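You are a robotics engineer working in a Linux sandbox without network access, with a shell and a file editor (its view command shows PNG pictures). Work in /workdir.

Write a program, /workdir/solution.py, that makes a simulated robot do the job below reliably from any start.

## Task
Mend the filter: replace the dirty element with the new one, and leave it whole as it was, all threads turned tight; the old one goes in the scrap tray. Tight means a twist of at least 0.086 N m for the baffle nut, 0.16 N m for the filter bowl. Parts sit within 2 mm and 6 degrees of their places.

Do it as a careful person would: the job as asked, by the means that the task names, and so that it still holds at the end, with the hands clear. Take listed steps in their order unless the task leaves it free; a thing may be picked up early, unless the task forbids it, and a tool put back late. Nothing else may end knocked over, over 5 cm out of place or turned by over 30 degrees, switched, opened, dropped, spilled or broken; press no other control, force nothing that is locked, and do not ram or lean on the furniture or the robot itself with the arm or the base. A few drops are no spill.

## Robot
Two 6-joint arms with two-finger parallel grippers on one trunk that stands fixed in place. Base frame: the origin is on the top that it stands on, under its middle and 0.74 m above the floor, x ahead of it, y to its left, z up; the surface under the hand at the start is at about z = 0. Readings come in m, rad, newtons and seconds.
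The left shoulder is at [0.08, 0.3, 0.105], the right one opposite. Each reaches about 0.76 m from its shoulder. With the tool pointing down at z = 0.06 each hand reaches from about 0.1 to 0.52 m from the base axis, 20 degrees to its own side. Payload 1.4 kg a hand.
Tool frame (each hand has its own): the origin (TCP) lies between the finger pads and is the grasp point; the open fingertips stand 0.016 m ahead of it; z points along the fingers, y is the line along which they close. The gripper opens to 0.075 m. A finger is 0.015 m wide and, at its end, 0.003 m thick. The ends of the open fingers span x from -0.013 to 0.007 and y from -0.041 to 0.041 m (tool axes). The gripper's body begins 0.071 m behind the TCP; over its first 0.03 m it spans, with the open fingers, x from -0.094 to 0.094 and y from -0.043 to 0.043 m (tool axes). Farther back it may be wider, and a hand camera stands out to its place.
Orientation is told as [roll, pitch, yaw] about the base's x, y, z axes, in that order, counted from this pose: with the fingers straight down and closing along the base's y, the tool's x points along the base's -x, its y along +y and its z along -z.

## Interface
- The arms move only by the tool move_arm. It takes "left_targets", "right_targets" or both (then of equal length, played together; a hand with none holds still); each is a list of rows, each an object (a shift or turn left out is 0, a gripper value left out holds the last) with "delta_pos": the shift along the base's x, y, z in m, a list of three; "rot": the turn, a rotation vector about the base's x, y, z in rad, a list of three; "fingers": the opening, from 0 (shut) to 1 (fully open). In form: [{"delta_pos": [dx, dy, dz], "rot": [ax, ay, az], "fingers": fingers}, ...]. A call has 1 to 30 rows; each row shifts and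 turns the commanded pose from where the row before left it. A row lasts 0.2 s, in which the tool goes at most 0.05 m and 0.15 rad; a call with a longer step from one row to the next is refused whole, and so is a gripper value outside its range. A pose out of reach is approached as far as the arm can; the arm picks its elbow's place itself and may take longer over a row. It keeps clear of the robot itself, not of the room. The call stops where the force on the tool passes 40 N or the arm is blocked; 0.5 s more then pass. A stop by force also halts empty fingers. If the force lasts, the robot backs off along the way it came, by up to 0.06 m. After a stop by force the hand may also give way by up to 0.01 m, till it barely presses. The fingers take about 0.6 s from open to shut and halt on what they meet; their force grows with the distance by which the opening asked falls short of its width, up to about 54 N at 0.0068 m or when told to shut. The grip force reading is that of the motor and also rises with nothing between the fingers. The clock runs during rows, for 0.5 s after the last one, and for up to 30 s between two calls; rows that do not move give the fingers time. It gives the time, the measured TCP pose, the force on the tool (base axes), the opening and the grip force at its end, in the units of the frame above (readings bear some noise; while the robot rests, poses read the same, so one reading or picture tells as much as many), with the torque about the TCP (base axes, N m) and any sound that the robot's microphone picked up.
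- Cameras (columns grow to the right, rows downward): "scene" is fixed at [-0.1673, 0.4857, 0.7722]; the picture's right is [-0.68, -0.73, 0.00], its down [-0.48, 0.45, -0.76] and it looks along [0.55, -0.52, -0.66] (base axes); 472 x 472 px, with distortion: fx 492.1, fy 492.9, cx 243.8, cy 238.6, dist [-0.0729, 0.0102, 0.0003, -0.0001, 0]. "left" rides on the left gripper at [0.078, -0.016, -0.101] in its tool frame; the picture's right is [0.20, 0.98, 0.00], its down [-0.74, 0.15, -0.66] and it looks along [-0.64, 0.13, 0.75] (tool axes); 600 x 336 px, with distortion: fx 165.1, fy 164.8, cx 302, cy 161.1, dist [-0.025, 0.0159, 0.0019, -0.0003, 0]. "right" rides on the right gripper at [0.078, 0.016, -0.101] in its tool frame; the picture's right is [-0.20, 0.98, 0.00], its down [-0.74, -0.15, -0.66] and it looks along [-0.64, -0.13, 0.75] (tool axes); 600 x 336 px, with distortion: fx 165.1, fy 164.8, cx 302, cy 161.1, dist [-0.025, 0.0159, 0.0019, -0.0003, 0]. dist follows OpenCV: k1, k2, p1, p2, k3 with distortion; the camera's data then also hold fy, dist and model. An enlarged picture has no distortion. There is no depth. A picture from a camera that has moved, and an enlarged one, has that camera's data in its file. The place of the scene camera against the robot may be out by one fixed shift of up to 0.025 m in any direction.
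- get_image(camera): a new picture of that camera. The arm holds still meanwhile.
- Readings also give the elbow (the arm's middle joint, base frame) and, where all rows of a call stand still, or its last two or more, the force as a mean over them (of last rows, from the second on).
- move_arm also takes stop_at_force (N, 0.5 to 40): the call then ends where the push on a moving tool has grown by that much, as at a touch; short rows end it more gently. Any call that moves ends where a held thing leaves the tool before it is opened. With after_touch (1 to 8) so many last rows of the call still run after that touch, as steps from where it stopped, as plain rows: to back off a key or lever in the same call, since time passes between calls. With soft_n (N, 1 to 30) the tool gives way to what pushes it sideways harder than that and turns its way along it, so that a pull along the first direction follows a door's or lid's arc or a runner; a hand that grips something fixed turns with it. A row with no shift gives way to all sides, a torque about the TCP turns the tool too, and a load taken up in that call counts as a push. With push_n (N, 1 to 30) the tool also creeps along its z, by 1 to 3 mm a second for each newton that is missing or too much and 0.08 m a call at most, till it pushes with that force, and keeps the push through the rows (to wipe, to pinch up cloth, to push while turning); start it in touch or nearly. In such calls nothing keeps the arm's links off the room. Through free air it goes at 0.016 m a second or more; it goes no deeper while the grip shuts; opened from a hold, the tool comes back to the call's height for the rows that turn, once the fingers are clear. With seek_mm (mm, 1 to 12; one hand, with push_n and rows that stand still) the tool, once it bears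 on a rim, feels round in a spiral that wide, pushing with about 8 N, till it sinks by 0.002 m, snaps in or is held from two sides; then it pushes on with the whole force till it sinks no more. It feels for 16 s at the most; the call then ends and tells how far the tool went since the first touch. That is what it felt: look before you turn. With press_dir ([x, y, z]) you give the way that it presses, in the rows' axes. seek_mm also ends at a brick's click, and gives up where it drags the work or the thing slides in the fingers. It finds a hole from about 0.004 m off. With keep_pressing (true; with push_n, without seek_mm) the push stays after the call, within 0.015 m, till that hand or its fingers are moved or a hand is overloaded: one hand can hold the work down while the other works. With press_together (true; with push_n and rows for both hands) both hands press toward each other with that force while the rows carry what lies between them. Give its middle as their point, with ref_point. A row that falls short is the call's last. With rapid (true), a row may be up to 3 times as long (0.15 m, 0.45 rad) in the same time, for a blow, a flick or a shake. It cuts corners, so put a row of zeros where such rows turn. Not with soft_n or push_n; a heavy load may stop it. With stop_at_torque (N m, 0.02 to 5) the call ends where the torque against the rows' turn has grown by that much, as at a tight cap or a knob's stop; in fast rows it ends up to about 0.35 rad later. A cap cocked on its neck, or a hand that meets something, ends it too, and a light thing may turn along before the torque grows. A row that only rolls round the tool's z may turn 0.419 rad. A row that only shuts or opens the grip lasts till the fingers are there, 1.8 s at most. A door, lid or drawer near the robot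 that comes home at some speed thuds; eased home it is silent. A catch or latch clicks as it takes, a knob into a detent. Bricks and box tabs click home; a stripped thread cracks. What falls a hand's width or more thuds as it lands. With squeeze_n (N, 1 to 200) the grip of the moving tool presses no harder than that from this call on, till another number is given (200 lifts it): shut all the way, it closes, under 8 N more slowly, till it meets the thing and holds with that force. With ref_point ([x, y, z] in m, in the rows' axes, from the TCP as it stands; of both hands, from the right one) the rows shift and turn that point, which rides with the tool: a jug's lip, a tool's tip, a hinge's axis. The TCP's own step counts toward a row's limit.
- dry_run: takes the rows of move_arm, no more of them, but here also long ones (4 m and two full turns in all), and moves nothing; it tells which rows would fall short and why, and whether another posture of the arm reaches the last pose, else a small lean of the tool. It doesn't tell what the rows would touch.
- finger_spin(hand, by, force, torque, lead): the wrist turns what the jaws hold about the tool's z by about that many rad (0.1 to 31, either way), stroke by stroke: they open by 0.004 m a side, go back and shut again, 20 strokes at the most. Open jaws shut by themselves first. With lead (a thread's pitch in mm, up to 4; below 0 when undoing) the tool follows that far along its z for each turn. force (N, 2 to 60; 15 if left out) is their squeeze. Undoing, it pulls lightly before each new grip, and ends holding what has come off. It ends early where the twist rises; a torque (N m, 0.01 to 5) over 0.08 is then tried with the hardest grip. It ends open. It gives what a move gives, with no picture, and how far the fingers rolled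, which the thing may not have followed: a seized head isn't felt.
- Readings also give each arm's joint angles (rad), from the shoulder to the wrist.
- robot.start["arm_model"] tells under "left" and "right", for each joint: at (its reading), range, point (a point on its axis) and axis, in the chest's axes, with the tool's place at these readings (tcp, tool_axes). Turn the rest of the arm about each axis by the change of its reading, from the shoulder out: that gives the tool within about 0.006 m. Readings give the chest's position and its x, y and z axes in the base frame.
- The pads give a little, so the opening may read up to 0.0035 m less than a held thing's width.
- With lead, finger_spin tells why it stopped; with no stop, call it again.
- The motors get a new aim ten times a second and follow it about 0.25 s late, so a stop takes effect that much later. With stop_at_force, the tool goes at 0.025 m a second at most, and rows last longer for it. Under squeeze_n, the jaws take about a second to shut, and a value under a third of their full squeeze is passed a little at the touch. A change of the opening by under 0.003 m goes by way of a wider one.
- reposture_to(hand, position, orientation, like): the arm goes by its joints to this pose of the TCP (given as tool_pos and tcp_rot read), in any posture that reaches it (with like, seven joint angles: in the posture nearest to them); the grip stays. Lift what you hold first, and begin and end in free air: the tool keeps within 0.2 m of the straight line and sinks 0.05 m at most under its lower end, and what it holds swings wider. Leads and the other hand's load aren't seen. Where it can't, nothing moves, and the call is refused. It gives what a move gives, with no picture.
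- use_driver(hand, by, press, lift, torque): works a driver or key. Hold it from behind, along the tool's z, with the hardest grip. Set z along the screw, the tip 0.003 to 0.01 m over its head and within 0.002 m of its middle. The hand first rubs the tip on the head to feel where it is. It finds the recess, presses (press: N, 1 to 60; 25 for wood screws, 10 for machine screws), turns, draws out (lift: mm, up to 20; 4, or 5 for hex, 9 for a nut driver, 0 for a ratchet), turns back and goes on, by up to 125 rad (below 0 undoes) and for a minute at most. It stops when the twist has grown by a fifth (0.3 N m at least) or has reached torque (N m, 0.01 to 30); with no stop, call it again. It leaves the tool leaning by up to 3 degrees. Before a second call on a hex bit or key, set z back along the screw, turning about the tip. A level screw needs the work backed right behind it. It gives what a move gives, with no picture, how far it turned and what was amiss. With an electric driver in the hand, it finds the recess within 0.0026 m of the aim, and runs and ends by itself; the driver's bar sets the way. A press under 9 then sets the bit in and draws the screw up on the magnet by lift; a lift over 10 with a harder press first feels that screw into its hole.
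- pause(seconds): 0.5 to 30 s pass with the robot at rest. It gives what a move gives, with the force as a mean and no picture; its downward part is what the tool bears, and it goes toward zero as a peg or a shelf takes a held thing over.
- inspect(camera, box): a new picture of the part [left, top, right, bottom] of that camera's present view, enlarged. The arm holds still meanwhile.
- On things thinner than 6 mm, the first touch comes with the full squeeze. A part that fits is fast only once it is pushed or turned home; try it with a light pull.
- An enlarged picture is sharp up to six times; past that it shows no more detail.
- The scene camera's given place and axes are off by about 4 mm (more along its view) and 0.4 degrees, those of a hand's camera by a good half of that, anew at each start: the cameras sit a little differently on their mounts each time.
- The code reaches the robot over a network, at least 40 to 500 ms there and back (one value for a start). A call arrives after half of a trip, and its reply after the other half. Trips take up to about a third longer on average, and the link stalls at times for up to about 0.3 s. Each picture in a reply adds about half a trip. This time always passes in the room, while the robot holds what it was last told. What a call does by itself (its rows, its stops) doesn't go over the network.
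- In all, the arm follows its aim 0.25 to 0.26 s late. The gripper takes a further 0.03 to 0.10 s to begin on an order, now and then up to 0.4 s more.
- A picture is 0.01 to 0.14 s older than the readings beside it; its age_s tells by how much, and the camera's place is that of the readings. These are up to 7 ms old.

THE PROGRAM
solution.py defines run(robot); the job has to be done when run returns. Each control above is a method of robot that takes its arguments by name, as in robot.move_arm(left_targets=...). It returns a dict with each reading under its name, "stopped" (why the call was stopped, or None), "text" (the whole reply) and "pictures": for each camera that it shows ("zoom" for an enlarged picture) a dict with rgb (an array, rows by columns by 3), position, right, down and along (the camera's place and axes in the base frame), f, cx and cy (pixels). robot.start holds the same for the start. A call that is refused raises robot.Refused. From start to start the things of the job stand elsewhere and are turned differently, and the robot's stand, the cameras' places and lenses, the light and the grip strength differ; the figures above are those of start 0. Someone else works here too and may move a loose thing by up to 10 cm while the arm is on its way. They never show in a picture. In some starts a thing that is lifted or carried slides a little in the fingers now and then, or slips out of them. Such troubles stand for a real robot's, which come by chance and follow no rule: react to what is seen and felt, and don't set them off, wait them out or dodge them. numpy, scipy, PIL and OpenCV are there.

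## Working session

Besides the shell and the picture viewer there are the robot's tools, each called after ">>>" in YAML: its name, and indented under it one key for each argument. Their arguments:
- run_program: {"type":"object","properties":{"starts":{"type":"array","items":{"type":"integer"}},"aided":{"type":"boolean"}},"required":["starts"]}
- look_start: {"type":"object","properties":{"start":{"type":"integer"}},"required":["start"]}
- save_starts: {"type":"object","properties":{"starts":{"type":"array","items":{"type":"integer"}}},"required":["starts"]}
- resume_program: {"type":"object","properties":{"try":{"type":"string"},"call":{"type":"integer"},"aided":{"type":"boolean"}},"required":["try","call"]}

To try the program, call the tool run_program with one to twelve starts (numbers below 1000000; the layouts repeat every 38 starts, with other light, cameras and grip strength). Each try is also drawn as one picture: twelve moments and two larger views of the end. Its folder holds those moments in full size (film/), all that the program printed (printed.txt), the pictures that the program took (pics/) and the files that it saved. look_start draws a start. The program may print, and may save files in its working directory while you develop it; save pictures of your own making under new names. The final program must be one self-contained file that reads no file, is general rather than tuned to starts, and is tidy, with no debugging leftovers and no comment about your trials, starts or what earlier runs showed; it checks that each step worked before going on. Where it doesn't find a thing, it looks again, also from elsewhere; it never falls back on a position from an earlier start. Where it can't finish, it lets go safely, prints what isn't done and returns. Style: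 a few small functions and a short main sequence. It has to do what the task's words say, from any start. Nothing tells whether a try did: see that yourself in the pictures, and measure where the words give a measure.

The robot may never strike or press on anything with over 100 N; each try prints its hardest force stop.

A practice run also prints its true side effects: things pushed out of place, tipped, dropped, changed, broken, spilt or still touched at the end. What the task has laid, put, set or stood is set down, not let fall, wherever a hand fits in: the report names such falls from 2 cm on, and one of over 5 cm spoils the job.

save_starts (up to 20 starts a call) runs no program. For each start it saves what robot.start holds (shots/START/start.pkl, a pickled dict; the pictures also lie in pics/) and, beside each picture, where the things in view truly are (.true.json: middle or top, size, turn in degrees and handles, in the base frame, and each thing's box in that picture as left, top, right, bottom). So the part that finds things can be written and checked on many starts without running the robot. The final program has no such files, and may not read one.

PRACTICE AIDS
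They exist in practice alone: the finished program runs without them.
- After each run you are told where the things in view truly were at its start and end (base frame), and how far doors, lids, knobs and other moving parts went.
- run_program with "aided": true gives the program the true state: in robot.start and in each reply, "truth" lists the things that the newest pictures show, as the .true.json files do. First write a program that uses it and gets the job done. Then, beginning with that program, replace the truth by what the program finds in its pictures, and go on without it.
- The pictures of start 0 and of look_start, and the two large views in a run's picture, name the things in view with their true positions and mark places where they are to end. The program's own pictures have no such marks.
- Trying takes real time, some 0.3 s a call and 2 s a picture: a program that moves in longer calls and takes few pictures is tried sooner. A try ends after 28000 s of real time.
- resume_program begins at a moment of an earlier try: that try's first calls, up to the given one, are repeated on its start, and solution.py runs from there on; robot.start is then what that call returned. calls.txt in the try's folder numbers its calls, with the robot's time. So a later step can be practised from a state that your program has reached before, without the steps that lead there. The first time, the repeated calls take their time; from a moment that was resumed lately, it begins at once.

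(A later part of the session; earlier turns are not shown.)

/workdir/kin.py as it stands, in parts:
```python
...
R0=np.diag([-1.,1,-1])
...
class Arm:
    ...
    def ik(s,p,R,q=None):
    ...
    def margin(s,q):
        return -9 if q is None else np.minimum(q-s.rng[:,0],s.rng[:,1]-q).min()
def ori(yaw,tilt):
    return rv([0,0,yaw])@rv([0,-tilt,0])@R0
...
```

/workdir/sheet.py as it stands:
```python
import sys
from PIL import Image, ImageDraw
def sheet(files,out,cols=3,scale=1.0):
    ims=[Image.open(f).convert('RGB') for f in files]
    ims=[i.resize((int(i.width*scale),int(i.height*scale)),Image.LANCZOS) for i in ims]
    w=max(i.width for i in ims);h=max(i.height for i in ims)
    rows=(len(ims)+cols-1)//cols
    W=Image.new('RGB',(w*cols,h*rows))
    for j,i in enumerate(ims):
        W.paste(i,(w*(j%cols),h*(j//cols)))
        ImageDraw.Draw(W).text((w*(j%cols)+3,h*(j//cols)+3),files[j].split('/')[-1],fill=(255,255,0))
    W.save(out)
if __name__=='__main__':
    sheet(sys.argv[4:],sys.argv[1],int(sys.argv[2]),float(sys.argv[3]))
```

View /workdir/pics/s.png

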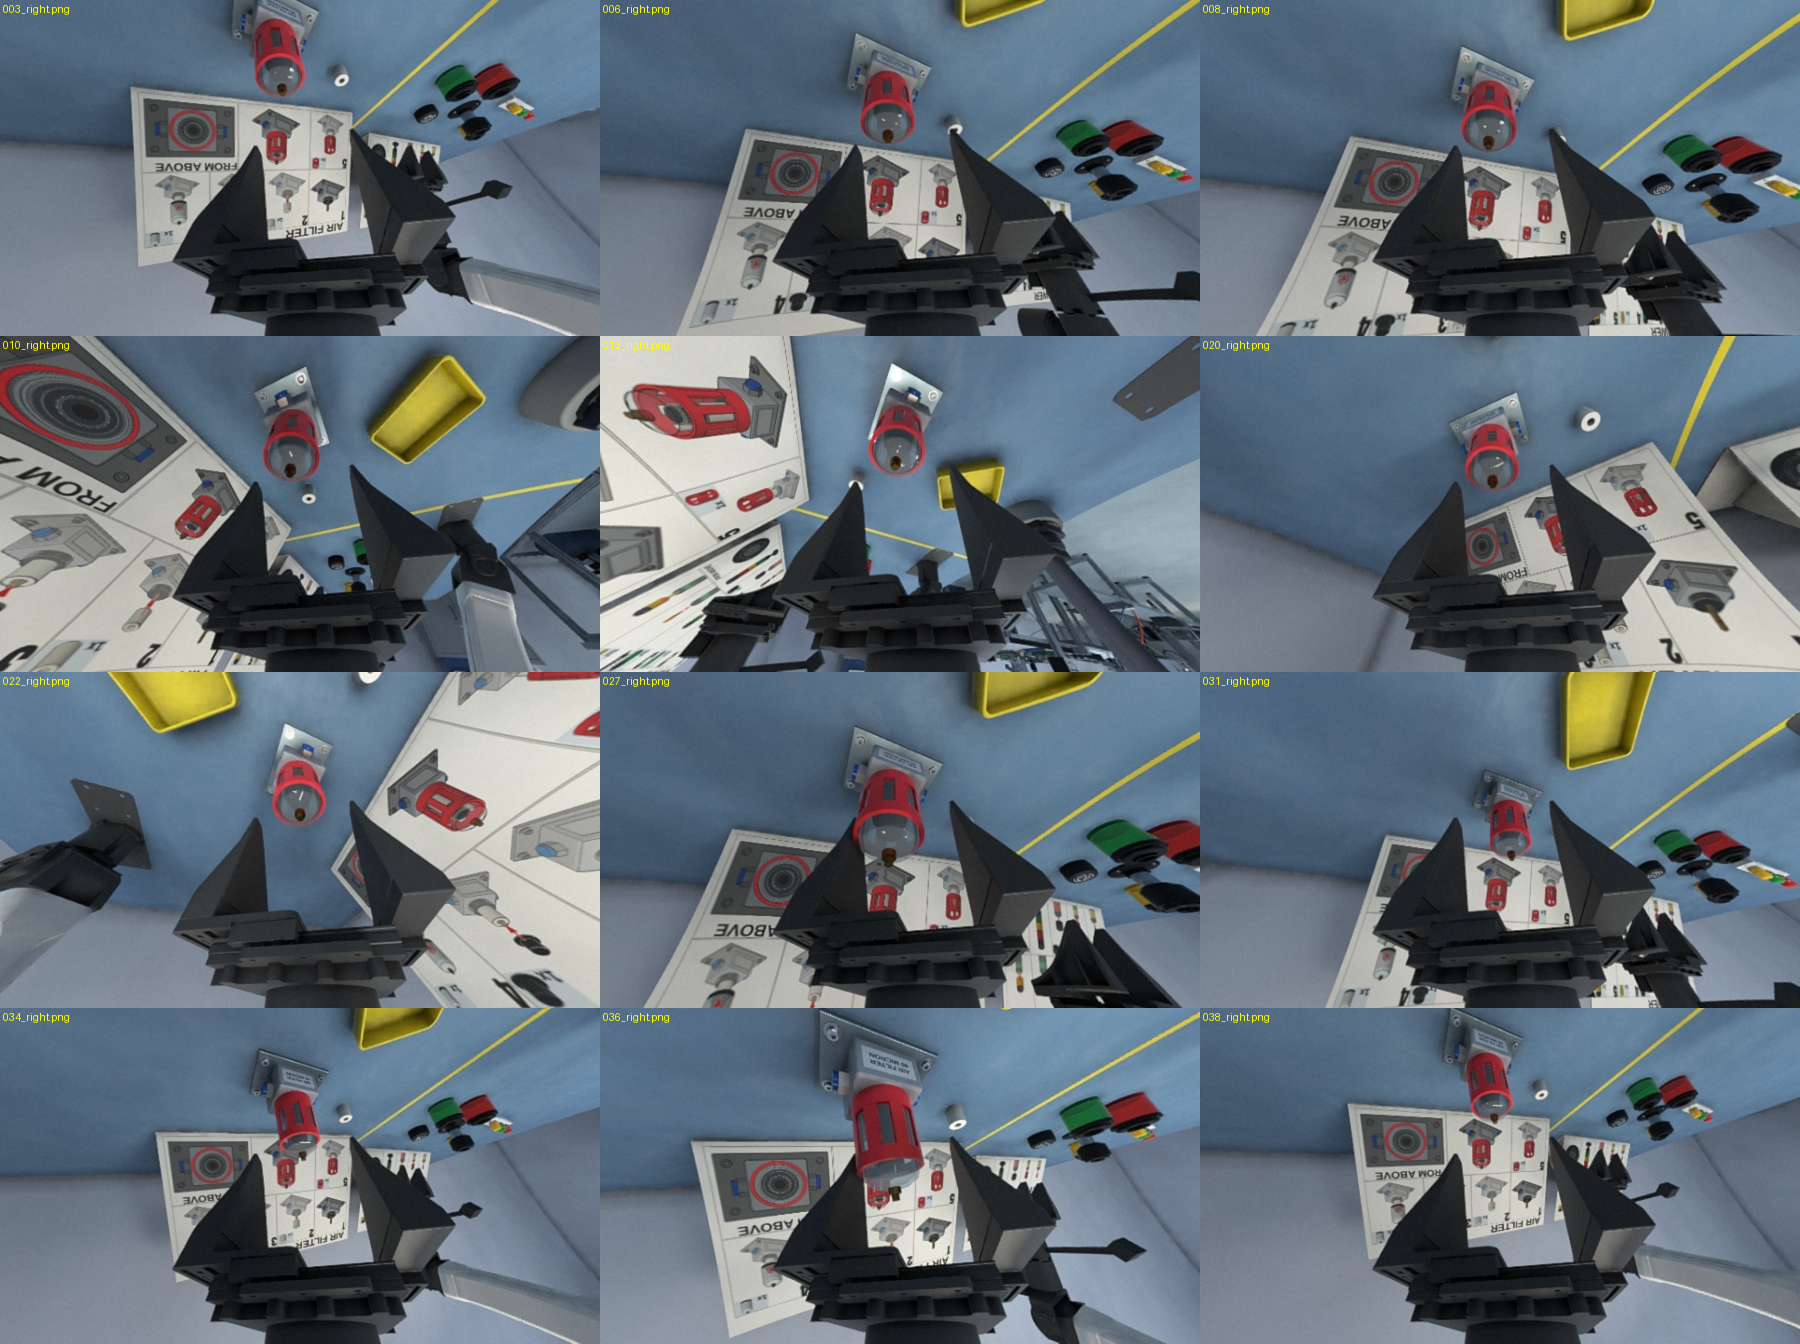

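```bash
cd /workdir; python3 - <<'E'
import pickle,json
L=pickle.load(open('runs/005_start2/log.pkl','rb'))
print(list(L[3].keys())); print(type(L[3]['truth']))
for t in L[7]['truth']: print(t)
print({k:v for k,v in L[7]['pictures']['right'].items() if k!='rgb'})
print(L[6].keys()); print(L[6].get('truth'))
for t in L[-1]['truth']: print(t)
print({k:v for k,v in L[-1]['pictures']['zoom'].items() if k!='rgb'})
E
python3 -c "import mujoco; print(mujoco.__version__)"; ls $(python3 -c "import numpy,os;print(os.path.dirname(os.path.dirname(numpy.__file__)))")
```

```text
['stopped', 'text', 'taken', 'truth', 'pictures']
<class 'list'>
{'name': 'new element', 'centre': [0.346, 0.052, 0.014], 'size': [0.024, 0.024, 0.028], 'yaw': 159.0, 'tilt': 0, 'foot_top_z': [0.0, 0.028]}
{'name': 'baffle nut', 'centre': [0.318, -0.075, 0.091], 'size': [0.029, 0.029, 0.018], 'yaw': -90.0, 'tilt': 0, 'foot_top_z': [0.082, 0.1]}
{'name': 'filter bowl', 'centre': [0.318, -0.075, 0.086], 'size': [0.044, 0.044, 0.084], 'yaw': -90.0, 'tilt': 0, 'foot_top_z': [0.044, 0.128]}
{'name': 'bowl guard', 'centre': [0.318, -0.075, 0.074], 'size': [0.052, 0.052, 0.06], 'yaw': -90.0, 'tilt': 0, 'foot_top_z': [0.044, 0.104]}
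{'name': 'scrap tray', 'top': [0.17, -0.024, 0.004], 'size': [0.09, 0.07], 'yaw': 38.0}
{'name': 'buzzer', 'centre': [0.368, 0.36, 0.014], 'size': [0.05, 0.05, 0.028], 'yaw': 90.0, 'tilt': 0, 'foot_top_z': [0.0, 0.028]}
{'name': 'green lens', 'centre': [0.278, 0.295, 0.029], 'size': [0.05, 0.05, 0.058], 'yaw': 90.0, 'tilt': 0, 'foot_top_z': [0.0, 0.058]}
{'name': 'red lens', 'centre': [0.248, 0.38, 0.029], 'size': [0.05, 0.05, 0.058], 'yaw': 90.0, 'tilt': 0, 'foot_top_z': [0.0, 0.058]}
{'name': 'scrap tray', 'centre': [0.17, -0.024, 0.015], 'size': [0.1, 0.08, 0.03], 'yaw': -142.0, 'tilt': 0, 'foot_top_z': [0.0, 0.03]}
{'name': 'air filter leaflet', 'centre': [0.548, -0.043, 0.133], 'size': [0.42, 0.193, 0.265], 'yaw': -83.0, 'tilt': 0, 'foot_top_z': [0.0, 0.265]}
{'name': 'signal tower leaflet', 'centre': [0.587, 0.485, 0.133], 'size': [0.42, 0.193, 0.265], 'yaw': -90.0, 'tilt': 0, 'foot_top_z': [0.0, 0.265]}
{'position': array([ 0.2478, -0.1146,  0.2461]), 'right': array([-0.4904,  0.8716, -0.0012]), 'down': array([0.6527, 0.3681, 0.6623]), 'along': array([ 0.5776,  0.3239, -0.7493]), 'f': 165.1, 'cx': 302.0, 'cy': 161.1, 'fy': 164.8, 'dist': array([-0.025 ,  0.0159,  0.0019, -0.0003,  0.    ]), 'model': 'radial', 'age_s': 0.028}
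dict_keys(['stopped', 'text', 't', 'left_tool_pos', 'left_tcp_rot', 'left_wrist_force', 'left_moment', 'left_finger_gap', 'left_finger_force', 'left_joint angles', 'left_elbow', 'right_tool_pos', 'right_tcp_rot', 'right_wrist_force', 'right_moment', 'right_finger_gap', 'right_finger_force', 'right_joint angles', 'right_elbow', "right joints allow a turn about the tool's z of", 'chest position', 'chest axes', 'truth', 'pictures'])
[{'name': 'new element', 'centre': [0.346, 0.052, 0.014], 'size': [0.024, 0.024, 0.028], 'yaw': 159.0, 'tilt': 0, 'foot_top_z': [0.0, 0.028]}, {'name': 'baffle nut', 'centre': [0.318, -0.075, 0.091], 'size': [0.029, 0.029, 0.018], 'yaw': -90.0, 'tilt': 0, 'foot_top_z': [0.082, 0.1]}, {'name': 'filter bowl', 'centre': [0.318, -0.075, 0.086], 'size': [0.044, 0.044, 0.084], 'yaw': -90.0, 'tilt': 0, 'foot_top_z': [0.044, 0.128]}, {'name': 'bowl guard', 'centre': [0.318, -0.075, 0.074], 'size': [0.052, 0.052, 0.06], 'yaw': -90.0, 'tilt': 0, 'foot_top_z': [0.044, 0.104]}, {'name': 'dirty element', 'centre': [0.318, -0.075, 0.068], 'size': [0.024, 0.024, 0.028], 'yaw': -90.0, 'tilt': 0, 'foot_top_z': [0.054, 0.082]}, {'name': 'scrap tray', 'top': [0.17, -0.024, 0.004], 'size': [0.09, 0.07], 'yaw': 38.0}, {'name': 'buzzer', 'centre': [0.368, 0.36, 0.014], 'size': [0.05, 0.05, 0.028], 'yaw': 90.0, 'tilt': 0, 'foot_top_z': [0.0, 0.028]}, {'name': 'green lens', 'centre': [0.278, 0.295, 0.029], 'size': [0.05, 0.05, 0.058], 'yaw': 90.0, 'tilt': 0, 'foot_top_z': [0.0, 0.058]}, {'name': 'red lens', 'centre': [0.248, 0.38, 0.029], 'size': [0.05, 0.05, 0.058], 'yaw': 90.0, 'tilt': 0, 'foot_top_z': [0.0, 0.058]}, {'name': 'scrap tray', 'centre': [0.17, -0.024, 0.015], 'size': [0.1, 0.08, 0.03], 'yaw': -142.0, 'tilt': 0, 'foot_top_z': [0.0, 0.03]}, {'name': 'air filter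 leaflet', 'centre': [0.548, -0.043, 0.133], 'size': [0.42, 0.193, 0.265], 'yaw': -83.0, 'tilt': 0, 'foot_top_z': [0.0, 0.265]}, {'name': 'signal tower leaflet', 'centre': [0.587, 0.485, 0.133], 'size': [0.42, 0.193, 0.265], 'yaw': -90.0, 'tilt': 0, 'foot_top_z': [0.0, 0.265]}]
{'name': 'new element', 'centre': [0.346, 0.052, 0.014], 'size': [0.024, 0.024, 0.028], 'yaw': 159.0, 'tilt': 0, 'foot_top_z': [0.0, 0.028]}
{'name': 'baffle nut', 'centre': [0.318, -0.075, 0.091], 'size': [0.029, 0.029, 0.018], 'yaw': -90.0, 'tilt': 0, 'foot_top_z': [0.082, 0.1]}
{'name': 'filter bowl', 'centre': [0.318, -0.075, 0.086], 'size': [0.044, 0.044, 0.084], 'yaw': -90.0, 'tilt': 0, 'foot_top_z': [0.044, 0.128]}
{'name': 'bowl guard', 'centre': [0.318, -0.075, 0.074], 'size': [0.052, 0.052, 0.06], 'yaw': -90.0, 'tilt': 0, 'foot_top_z': [0.044, 0.104]}
{'name': 'dirty element', 'centre': [0.318, -0.075, 0.068], 'size': [0.024, 0.024, 0.028], 'yaw': -90.0, 'tilt': 0, 'foot_top_z': [0.054, 0.082]}
{'name': 'scrap tray', 'top': [0.17, -0.024, 0.004], 'size': [0.09, 0.07], 'yaw': 38.0}
{'name': 'buzzer', 'centre': [0.368, 0.36, 0.014], 'size': [0.05, 0.05, 0.028], 'yaw': 90.0, 'tilt': 0, 'foot_top_z': [0.0, 0.028]}
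{'name': 'green lens', 'centre': [0.278, 0.295, 0.029], 'size': [0.05, 0.05, 0.058], 'yaw': 90.0, 'tilt': 0, 'foot_top_z': [0.0, 0.058]}
{'name': 'red lens', 'centre': [0.248, 0.38, 0.029], 'size': [0.05, 0.05, 0.058], 'yaw': 90.0, 'tilt': 0, 'foot_top_z': [0.0, 0.058]}
{'name': 'scrap tray', 'centre': [0.17, -0.024, 0.015], 'size': [0.1, 0.08, 0.03], 'yaw': -142.0, 'tilt': 0, 'foot_top_z': [0.0, 0.03]}
{'name': 'signal tower leaflet', 'centre': [0.587, 0.485, 0.133], 'size': [0.42, 0.193, 0.265], 'yaw': -90.0, 'tilt': 0, 'foot_top_z': [0.0, 0.265]}
{'name': 'air filter leaflet', 'centre': [0.548, -0.043, 0.133], 'size': [0.42, 0.193, 0.265], 'yaw': -83.0, 'tilt': 0, 'foot_top_z': [0.0, 0.265]}
{'position': array([ 0.1829, -0.1731,  0.2457]), 'right': array([-0.5054,  0.858 ,  0.0923]), 'down': array([0.3532, 0.1081, 0.9293]), 'along': array([ 0.7873,  0.5023, -0.3576]), 'f': 336.9, 'cx': 303.9, 'cy': 334.1, 'age_s': 0.037}
3.10.0
OpenGL
PIL
__pycache__
absl
absl_py-2.2.2.dist-info
etils
etils-1.12.0.dist-info
fsspec
fsspec-2024.12.0.dist-info
glfw
glfw-2.10.0.dist-info
importlib_resources
importlib_resources-6.4.4.dist-info
mujoco
mujoco-3.10.0.dist-info
mujoco.libs
numpy
numpy-2.3.5.dist-info
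numpy.libs
pillow-12.3.0.dist-info
pillow.libs
pyopengl-3.1.10.dist-info
scipy
scipy-1.16.1.dist-info
scipy.libs
typing_extensions-4.15.0.dist-info
typing_extensions.py
zipp
zipp-3.21.0.dist-info
```

```bash
cd /workdir; cat > solution.py <<'E'
import numpy as np, pickle
def proj(c,P):
    d=P-c['position'];x=d@c['right']/(d@c['along']);y=d@c['down']/(d@c['along'])
    r=x*x+y*y;k=1+c['dist'][0]*r+c['dist'][1]*r*r
    return c['cx']+c['f']*x*k,c['cy']+c['f']*y*k
def run(robot):
    F=np.array([t['centre'] for t in robot.start['truth'] if t['name']=='filter bowl'][0]);F[2]=0.055
    c=robot.start['pictures']['scene']
    u,v=proj(c,F);h=0.095*c['f']/np.linalg.norm(F-c['position'])
    r=robot.inspect(camera='scene',box=[int(u-h),int(v-h),int(u+h),int(v+h)])
    pickle.dump([robot.start,r],open('log.pkl','wb'))
E
```

```text
(no output)
```

>>> run_program:
  starts: [7,4,8,22,26,30]
  aided: true

```text
start 7: the program ran to its end; ended at 0 s after 1 calls; force stops 0; side effects: none; picture: runs/006_start7/film.png
truly, at the start (base frame, m): new element middle [0.226, 0.036, 0.014], turned 44.0 degrees; baffle nut middle [0.368, 0.075, 0.091], turned -90.0 degrees; filter bowl middle [0.368, 0.075, 0.086], turned -90.0 degrees; bowl guard middle [0.368, 0.075, 0.074], turned -90.0 degrees; dirty element middle [0.368, 0.075, 0.068], turned -90.0 degrees; scrap tray top [0.315, -0.114, 0.004], turned 90.0 degrees; green lens middle [0.328, 0.445, 0.029], turned 90.0 degrees; scrap tray middle [0.315, -0.114, 0.015], turned -90.0 degrees; buzzer middle [0.418, 0.51, 0.014], turned 90.0 degrees; air filter leaflet middle [0.532, 0.081, 0.133], turned -93.0 degrees; red lens middle [0.298, 0.53, 0.029], turned 90.0 degrees; signal tower leaflet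 middle [0.637, 0.635, 0.133], turned -90.0 degrees
truly, at the end (base frame, m): new element middle [0.226, 0.036, 0.014], turned 44.0 degrees; baffle nut middle [0.368, 0.075, 0.091], turned -90.0 degrees; filter bowl middle [0.368, 0.075, 0.086], turned -90.0 degrees; bowl guard middle [0.368, 0.075, 0.074], turned -90.0 degrees; dirty element middle [0.368, 0.075, 0.068], turned -90.0 degrees; scrap tray top [0.315, -0.114, 0.004], turned 90.0 degrees; green lens middle [0.328, 0.445, 0.029], turned 90.0 degrees; scrap tray middle [0.315, -0.114, 0.015], turned -90.0 degrees; buzzer middle [0.418, 0.51, 0.014], turned 90.0 degrees; air filter leaflet middle [0.532, 0.081, 0.133], turned -93.0 degrees; red lens middle [0.298, 0.53, 0.029], turned 90.0 degrees; signal tower leaflet middle [0.637, 0.635, 0.133], turned -90.0 degrees

start 4: the program ran to its end; ended at 0 s after 1 calls; force stops 0; side effects: none; picture: runs/006_start4/film.png
truly, at the start (base frame, m): new element middle [0.308, 0.078, 0.014], turned -46.0 degrees; baffle nut middle [0.368, -0.125, 0.091], turned -90.0 degrees; filter bowl middle [0.368, -0.125, 0.086], turned -90.0 degrees; bowl guard middle [0.368, -0.125, 0.074], turned -90.0 degrees; dirty element middle [0.368, -0.125, 0.068], turned -90.0 degrees; scrap tray top [0.24, -0.116, 0.004], turned -154.0 degrees; buzzer middle [0.418, 0.31, 0.014], turned 90.0 degrees; green lens middle [0.328, 0.245, 0.029], turned 90.0 degrees; red lens middle [0.298, 0.33, 0.029], turned 90.0 degrees; air filter leaflet middle [0.601, -0.178, 0.133], turned -97.0 degrees; scrap tray middle [0.24, -0.116, 0.015], turned 26.0 degrees; signal tower leaflet middle [0.637, 0.435, 0.133], turned -90.0 degrees
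truly, at the end (base frame, m): new element middle [0.308, 0.078, 0.014], turned -46.0 degrees; baffle nut middle [0.368, -0.125, 0.091], turned -90.0 degrees; filter bowl middle [0.368, -0.125, 0.086], turned -90.0 degrees; bowl guard middle [0.368, -0.125, 0.074], turned -90.0 degrees; dirty element middle [0.368, -0.125, 0.068], turned -90.0 degrees; scrap tray top [0.24, -0.116, 0.004], turned -154.0 degrees; buzzer middle [0.418, 0.31, 0.014], turned 90.0 degrees; green lens middle [0.328, 0.245, 0.029], turned 90.0 degrees; red lens middle [0.298, 0.33, 0.029], turned 90.0 degrees; air filter leaflet middle [0.601, -0.178, 0.133], turned -97.0 degrees; scrap tray middle [0.24, -0.116, 0.015], turned 26.0 degrees; signal tower leaflet middle [0.637, 0.435, 0.133], turned -90.0 degrees

start 8: the program ran to its end; ended at 0 s after 1 calls; force stops 0; side effects: none; picture: runs/006_start8/film.png
truly, at the start (base frame, m): new element middle [0.205, 0.013, 0.014], turned -111.0 degrees; baffle nut middle [0.368, 0.075, 0.091], turned -90.0 degrees; filter bowl middle [0.368, 0.075, 0.086], turned -90.0 degrees; bowl guard middle [0.368, 0.075, 0.074], turned -90.0 degrees; dirty element middle [0.368, 0.075, 0.068], turned -90.0 degrees; scrap tray top [0.306, -0.118, 0.004], turned 94.0 degrees; green lens middle [0.328, 0.445, 0.029], turned 90.0 degrees; scrap tray middle [0.306, -0.118, 0.015], turned -86.0 degrees; buzzer middle [0.418, 0.51, 0.014], turned 90.0 degrees; red lens middle [0.298, 0.53, 0.029], turned 90.0 degrees; air filter leaflet middle [0.583, 0.081, 0.133], turned -94.0 degrees; signal tower leaflet middle [0.637, 0.635, 0.133], turned -90.0 degrees
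truly, at the end (base frame, m): new element middle [0.205, 0.013, 0.014], turned -111.0 degrees; baffle nut middle [0.368, 0.075, 0.091], turned -90.0 degrees; filter bowl middle [0.368, 0.075, 0.086], turned -90.0 degrees; bowl guard middle [0.368, 0.075, 0.074], turned -90.0 degrees; dirty element middle [0.368, 0.075, 0.068], turned -90.0 degrees; scrap tray top [0.306, -0.118, 0.004], turned 94.0 degrees; green lens middle [0.328, 0.445, 0.029], turned 90.0 degrees; scrap tray middle [0.306, -0.118, 0.015], turned -86.0 degrees; buzzer middle [0.418, 0.51, 0.014], turned 90.0 degrees; red lens middle [0.298, 0.53, 0.029], turned 90.0 degrees; air filter leaflet middle [0.583, 0.081, 0.133], turned -94.0 degrees; signal tower leaflet middle [0.637, 0.635, 0.133], turned -90.0 degrees

start 22: the program ran to its end; ended at 0 s after 1 calls; force stops 0; side effects: none; picture: runs/006_start22/film.png
truly, at the start (base frame, m): new element middle [0.149, 0.055, 0.014], turned 67.0 degrees; baffle nut middle [0.368, 0.075, 0.091], turned -90.0 degrees; filter bowl middle [0.368, 0.075, 0.086], turned -90.0 degrees; bowl guard middle [0.368, 0.075, 0.074], turned -90.0 degrees; dirty element middle [0.368, 0.075, 0.068], turned -90.0 degrees; scrap tray top [0.301, -0.101, 0.004], turned 61.0 degrees; green lens middle [0.328, 0.445, 0.029], turned 90.0 degrees; buzzer middle [0.418, 0.51, 0.014], turned 90.0 degrees; scrap tray middle [0.301, -0.101, 0.015], turned -119.0 degrees; red lens middle [0.298, 0.53, 0.029], turned 90.0 degrees; air filter leaflet middle [0.56, 0.029, 0.133], turned -106.0 degrees; signal tower leaflet middle [0.637, 0.635, 0.133], turned -90.0 degrees
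truly, at the end (base frame, m): new element middle [0.149, 0.055, 0.014], turned 67.0 degrees; baffle nut middle [0.368, 0.075, 0.091], turned -90.0 degrees; filter bowl middle [0.368, 0.075, 0.086], turned -90.0 degrees; bowl guard middle [0.368, 0.075, 0.074], turned -90.0 degrees; dirty element middle [0.368, 0.075, 0.068], turned -90.0 degrees; scrap tray top [0.301, -0.101, 0.004], turned 61.0 degrees; green lens middle [0.328, 0.445, 0.029], turned 90.0 degrees; buzzer middle [0.418, 0.51, 0.014], turned 90.0 degrees; scrap tray middle [0.301, -0.101, 0.015], turned -119.0 degrees; red lens middle [0.298, 0.53, 0.029], turned 90.0 degrees; air filter leaflet middle [0.56, 0.029, 0.133], turned -106.0 degrees; signal tower leaflet middle [0.637, 0.635, 0.133], turned -90.0 degrees

start 26: the program ran to its end; ended at 0 s after 1 calls; force stops 0; side effects: none; picture: runs/006_start26/film.png
truly, at the start (base frame, m): new element middle [0.335, 0.067, 0.014], turned -123.0 degrees; baffle nut middle [0.318, -0.075, 0.091], turned -90.0 degrees; filter bowl middle [0.318, -0.075, 0.086], turned -90.0 degrees; bowl guard middle [0.318, -0.075, 0.074], turned -90.0 degrees; dirty element middle [0.318, -0.075, 0.068], turned -90.0 degrees; scrap tray top [0.181, -0.079, 0.004], turned 152.0 degrees; buzzer middle [0.368, 0.36, 0.014], turned 90.0 degrees; green lens middle [0.278, 0.295, 0.029], turned 90.0 degrees; red lens middle [0.248, 0.38, 0.029], turned 90.0 degrees; signal tower leaflet middle [0.587, 0.485, 0.133], turned -90.0 degrees; air filter leaflet middle [0.526, -0.048, 0.133], turned -74.0 degrees; scrap tray middle [0.181, -0.079, 0.015], turned -28.0 degrees
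truly, at the end (base frame, m): new element middle [0.335, 0.067, 0.014], turned -123.0 degrees; baffle nut middle [0.318, -0.075, 0.091], turned -90.0 degrees; filter bowl middle [0.318, -0.075, 0.086], turned -90.0 degrees; bowl guard middle [0.318, -0.075, 0.074], turned -90.0 degrees; dirty element middle [0.318, -0.075, 0.068], turned -90.0 degrees; scrap tray top [0.181, -0.079, 0.004], turned 152.0 degrees; buzzer middle [0.368, 0.36, 0.014], turned 90.0 degrees; green lens middle [0.278, 0.295, 0.029], turned 90.0 degrees; red lens middle [0.248, 0.38, 0.029], turned 90.0 degrees; signal tower leaflet middle [0.587, 0.485, 0.133], turned -90.0 degrees; air filter leaflet middle [0.526, -0.048, 0.133], turned -74.0 degrees; scrap tray middle [0.181, -0.079, 0.015], turned -28.0 degrees

start 30: the program ran to its end; ended at 0 s after 1 calls; force stops 0; side effects: none; picture: runs/006_start30/film.png
truly, at the start (base frame, m): new element middle [0.32, 0.054, 0.014], turned -66.0 degrees; baffle nut middle [0.318, -0.075, 0.091], turned -90.0 degrees; filter bowl middle [0.318, -0.075, 0.086], turned -90.0 degrees; bowl guard middle [0.318, -0.075, 0.074], turned -90.0 degrees; scrap tray top [0.195, -0.073, 0.004], turned 13.0 degrees; buzzer middle [0.368, 0.36, 0.014], turned 90.0 degrees; green lens middle [0.278, 0.295, 0.029], turned 90.0 degrees; air filter leaflet middle [0.526, -0.174, 0.133], turned -87.0 degrees; red lens middle [0.248, 0.38, 0.029], turned 90.0 degrees; signal tower leaflet middle [0.587, 0.485, 0.133], turned -90.0 degrees; scrap tray middle [0.195, -0.073, 0.015], turned -167.0 degrees
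truly, at the end (base frame, m): new element middle [0.32, 0.054, 0.014], turned -66.0 degrees; baffle nut middle [0.318, -0.075, 0.091], turned -90.0 degrees; filter bowl middle [0.318, -0.075, 0.086], turned -90.0 degrees; bowl guard middle [0.318, -0.075, 0.074], turned -90.0 degrees; dirty element middle [0.318, -0.075, 0.068], turned -90.0 degrees; scrap tray top [0.195, -0.073, 0.004], turned 13.0 degrees; buzzer middle [0.368, 0.36, 0.014], turned 90.0 degrees; green lens middle [0.278, 0.295, 0.029], turned 90.0 degrees; air filter leaflet middle [0.526, -0.174, 0.133], turned -87.0 degrees; red lens middle [0.248, 0.38, 0.029], turned 90.0 degrees; signal tower leaflet middle [0.587, 0.485, 0.133], turned -90.0 degrees; scrap tray middle [0.195, -0.073, 0.015], turned -167.0 degrees
```

```bash
cd /workdir; ls runs; python3 sheet.py pics/s.png 3 1.35 $(ls -d runs/* | tail -6 | sed 's|$|/pics/001_zoom.png|')
```

```text
002_start1
004_start2
005_start2
006_start22
006_start26
006_start30
006_start4
006_start7
006_start8
```

View /workdir/pics/s.png

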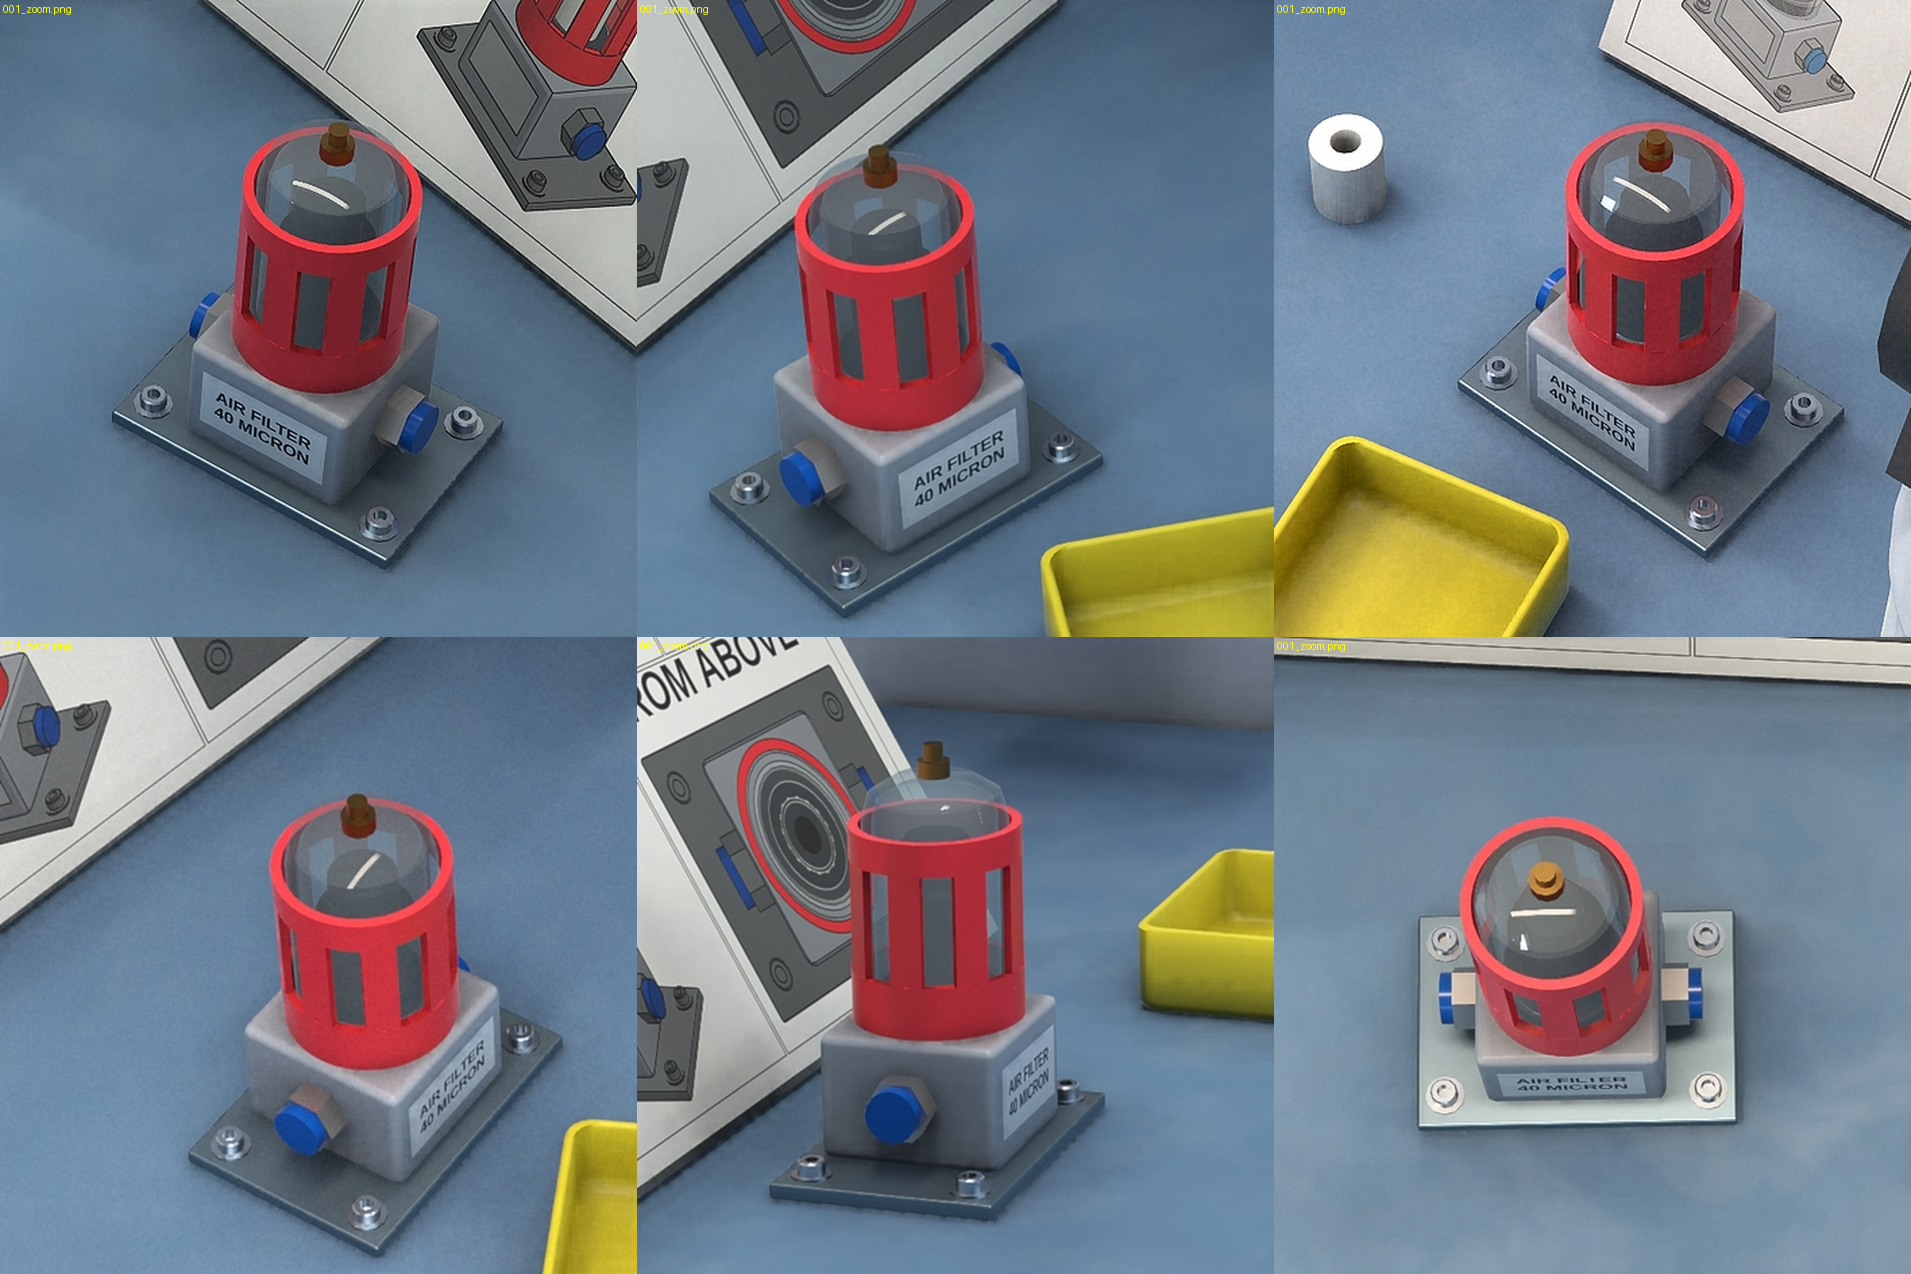

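```bash
cd /workdir; cat > vis.py <<'E'
import numpy as np, cv2
from scipy.spatial.transform import Rotation as Rot
def rv(v): return cv2.Rodrigues(np.asarray(v,float))[0]
def rlog(R): return Rot.from_matrix(R).as_rotvec()
class Cam:
    def __init__(s,pic):
        s.rgb=pic['rgb'];s.p=np.array(pic['position'],float)
        s.R=Rot.from_matrix(np.array([pic['right'],pic['down'],pic['along']]).T).as_matrix()
        s.f=np.array([pic['f'],pic.get('fy',pic['f'])]);s.c=np.array([pic['cx'],pic['cy']]);s.k=np.array(pic.get('dist',[0]*5),float)
    def proj(s,P,p=None,R=None):
        d=(np.asarray(P)-(s.p if p is None else p))@(s.R if R is None else R)
        x=d[...,:2]/d[...,2:];r=(x*x).sum(-1,keepdims=True)
        k=s.k
        t=np.stack([2*k[2]*x[...,0]*x[...,1]+k[3]*(r[...,0]+2*x[...,0]**2),2*k[3]*x[...,0]*x[...,1]+k[2]*(r[...,0]+2*x[...,1]**2)],-1)
        return s.c+s.f*(x*(1+k[0]*r+k[1]*r*r)+t)
    def ray(s,uv):
        x0=(np.asarray(uv,float)-s.c)/s.f;x=x0
        for _ in range(6):
            r=(x*x).sum(-1,keepdims=True);x=x0/(1+s.k[0]*r+s.k[1]*r*r)
        d=np.concatenate([x,np.ones_like(x[...,:1])],-1)@s.R.T
        return d/np.linalg.norm(d,axis=-1,keepdims=True)
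E
cat > dims.py <<'E'
import pickle,numpy as np
from vis import *
from scipy.optimize import least_squares
S=[22,26,30,4,7,8]
cams=[Cam(pickle.load(open(f'runs/006_start{i}/log.pkl','rb'))[1]['pictures']['zoom']) for i in S]
F=[np.array([t['centre'] for t in pickle.load(open(f'runs/006_start{i}/log.pkl','rb'))[0]['truth'] if t['name']=='filter bowl'][0])*[1,1,0] for i in S]
names=['px','py','pz','bx','by','bz','lx','ly','lz0','lz1','fy','fz','top','dz']
x0=np.array([36,50,4,27,41,10,28,22,13,35,42,24,104,128])/1000
def pts(d):
    d=dict(zip(names,d));o={}
    for a,sx in (('n',-1),('f',1)):
        for b,sy in (('l',1),('r',-1)):
            o['p'+a+b]=[sx*d['px'],sy*d['py'],d['pz']];o['b'+a+b]=[sx*d['bx'],sy*d['by'],d['bz']]
    for b,sy in (('l',1),('r',-1)):
        o['l0'+b]=[-d['lx'],sy*d['ly'],d['lz0']];o['l1'+b]=[-d['lx'],sy*d['ly'],d['lz1']];o['f'+b]=[0,sy*d['fy'],d['fz']]
    o['g']=[0,0,.104];o['d']=[0,0,.128]
    return o
obs=[{'pnl':(112,411),'pnr':(386,558),'pfr':(503,420),'bnl':(153,394),'bnr':(378,517),'bfr':(464,415),'l1l':(202,371),'l0l':(201,420),'l1r':(326,436),'l0r':(323,486),'fr':(423,433),'g':(332,191),'d':(338,129)},
{'pfl':(709,492),'pnl':(845,605),'pnr':(1103,456),'bfl':(749,481),'bnl':(846,566),'bnr':(1060,440),'l1l':(898,474),'l0l':(903,529),'l1r':(1016,408),'l0r':(1017,461),'fl':(796,483),'g':(885,216),'d':(878,150)},
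{'pnl':(1458,380),'pnr':(1706,550),'pfr':(1844,408),'bnl':(1498,366),'bnr':(1704,506),'bfr':(1803,402),'l1l':(1537,354),'l0l':(1537,397),'l1r':(1649,429),'l0r':(1646,473),'fr':(1751,424),'g':(1655,191),'d':(1655,135)},
{'pfl':(189,1155),'pnl':(380,1247),'pnr':(562,1038),'bfl':(230,1136),'bnl':(367,1206),'bnr':(520,1031),'l1l':(409,1108),'l0l':(412,1161),'l1r':(494,1013),'l0r':(494,1064),'fl':(299,1134),'g':(361,861),'d':(357,800)},
{'pfl':(770,1186),'pnl':(993,1207),'pnr':(1105,1094),'bfl':(810,1156),'bnl':(971,1173),'bnr':(1068,1080),'l1l':(1008,1064),'l0l':(1008,1137),'l1r':(1049,1025),'l0r':(1049,1096),'fl':(891,1117),'g':(935,821),'d':(932,744)},
{'pfl':(1420,912),'pfr':(1734,911),'pnr':(1736,1121),'pnl':(1419,1125),'bfl':(1444,940),'bfr':(1707,935),'bnl':(1443,1091),'bnr':(1708,1086),'g':(1552,904),'d':(1545,874)}]
def res(x):
    P=pts(x[:len(names)]);r=[]
    for i,(c,o) in enumerate(zip(cams,obs)):
        dp=x[len(names)+3*i:][:3]
        for k,uv in o.items():
            uv=(np.array(uv)-[637*(i%3),637*(i//3)]+.5)/1.35-.5
            r+=list(c.proj(F[i]+dp+P[k])-uv)
        r+=list(dp/0.015)
    r+=list((x[:len(names)]-x0)/0.02)
    return np.array(r)
s=least_squares(res,np.r_[x0,np.zeros(18)],loss='soft_l1',x_scale=0.001)
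print(dict(zip(names,np.round(s.x*1000,1).tolist())),np.round(s.x[len(names):].reshape(-1,3)*1000,1),np.abs(s.fun).mean(),np.abs(s.fun).max())
pickle.dump([(c,f+d) for c,f,d in zip(cams,F,s.x[len(names):].reshape(-1,3))],open('scenefit.pkl','wb'))
E
python3 dims.py
```

```text
{'px': 34.3, 'py': 49.1, 'pz': 5.1, 'bx': 24.9, 'by': 40.7, 'bz': 10.5, 'lx': 28.1, 'ly': 21.7, 'lz0': 14.5, 'lz1': 36.6, 'fy': 39.1, 'fz': 24.8, 'top': 104.0, 'dz': 128.0} [[  5.1   3.7   1.1]
 [  7.9  18.2  -4.9]
 [ 17.4  -7.    2.2]
 [-22.1   6.8   8.3]
 [  7.7  -2.1  -7.9]
 [ -1.7   9.    2.8]] 0.7792233974276462 4.416488499493596
```

```bash
cd /workdir; cat > dev.py <<'E'
import numpy as np, pickle
from vis import *
from kin import Arm, ori, R0
def pose(r,s): return np.array(r[s+'_tool_pos']),Rot.from_euler('xyz',r[s+'_tcp_rot']).as_matrix()@R0
CAMP={'left':np.array([0.078,-0.016,-0.101]),'right':np.array([0.078,0.016,-0.101])}
class Hand:
    def __init__(h,robot,s):
        h.robot=robot;h.s=s;h.r=robot.start;h.cmd=pose(h.r,s);h.log=[];h.arm=Arm(robot.start,s)
        h.cam0=Cam(robot.start['pictures'][s]) if robot.start['pictures'] else None
        if h.cam0:
            p,R=h.cmd;h.cR=R.T@h.cam0.R;h.cp=R.T@(h.cam0.p-p)
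    def rows(h,rows,**kw):
        h.r=h.robot.move_arm(**{h.s+'_targets':rows},**kw);h.log.append(('move',h.r,h.cmd));return h.r
    def go(h,p,R=None,f=None,v=0.03,**kw):
        R=h.cmd[1] if R is None else R
        d=p-h.cmd[0];w=rlog(R@h.cmd[1].T)
        n=int(max(np.linalg.norm(d)/v,np.linalg.norm(w)/0.12))+1
        row={'delta_pos':list(d/n),'rot':list(w/n)}
        if f is not None: row['fingers']=f
        h.cmd=(np.array(p),R)
        return h.rows([row]*n,**kw)
    def zoom(h,P,rad,tag=None):
        p,R=pose(h.r,h.s);cp=p+R@h.cp;cR=R@h.cR
        u,v=h.cam0.proj(P,cp,cR);k=rad*165/np.linalg.norm(P-cp)
        k=min(k,165);v=np.clip(v,k,336-k)
        r=h.robot.inspect(camera=h.s,box=[int(u-k),int(v-k),int(u+k),int(v+k)])
        h.log.append(('pic',r['pictures']['zoom'],h.r,h.cmd,tag));return r['pictures']['zoom']
    def show(h,tag=''):
        r=h.r;s=h.s;p,R=pose(r,s)
        print(tag,r['t'],'p',np.round(p*1000,1),'err',np.round((p-h.cmd[0])*1000,1),np.round(np.degrees(rlog(R@h.cmd[1].T)),1),'F',r[s+'_wrist_force'],'M',r[s+'_moment'],'gap',r[s+'_finger_gap'],r[s+'_finger_force'],r['stopped'],[l for l in r['text'].split('\n') if not l.startswith(('left','right','chest','t:'))])
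def truth(r,name):
    return [t for t in r['truth'] if t['name']==name and 'centre' in t][0]
E
cat > solution.py <<'E'
import sys; sys.path.insert(0,'/workdir')
from dev import *
def run(robot):
    F=np.array(truth(robot.start,'filter bowl')['centre'])*[1,1,0]
    s='left' if F[1]>0 else 'right'
    h=Hand(robot,s)
    az=np.arctan2(F[1]-h.arm.pt[0][1],F[0]-0.06);u=np.array([np.cos(az),np.sin(az),0]);t=np.array([-u[1],u[0],0])
    h.go(h.cmd[0]*[1,1,0]+[-0.06,0,0.2],ori(0,0.3))
    h.go(F+[0,0,0.2]-0.04*u,ori(az,0.3))
    rng=np.random.default_rng(1);n=0
    while n<36:
        yaw=rng.uniform(-1.7,1.7) if n%3 else rng.uniform(-.3,.3);tilt=rng.uniform(-0.1,0.35) if n%3 else rng.uniform(0,.6)
        R=ori(az+yaw,tilt)
        p=F+[0,0,rng.uniform(0.165,0.2)]+rng.uniform(-.07,0.01)*u+rng.uniform(-.04,.04)*t
        if n%6==3: p=F+[0,0,rng.uniform(0.06,0.14)]-rng.uniform(.085,.1)*u
        if h.arm.margin(h.arm.ik(p,R))<0.03: continue
        if h.cam0.proj(F,p+R@h.cp,R@h.cR)[1]<45: continue
        if n%6==3: h.go(p*[1,1,0]+[0,0,0.17],R)
        h.go(p,R);h.zoom(F+[0,0,0.04],0.09);n+=1
        if n%6==4: h.go(p*[1,1,0]+[0,0,0.17],R)
    pickle.dump((robot.start,s,F,h.log),open('log.pkl','wb'))
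E
```

```text
(no output)
```

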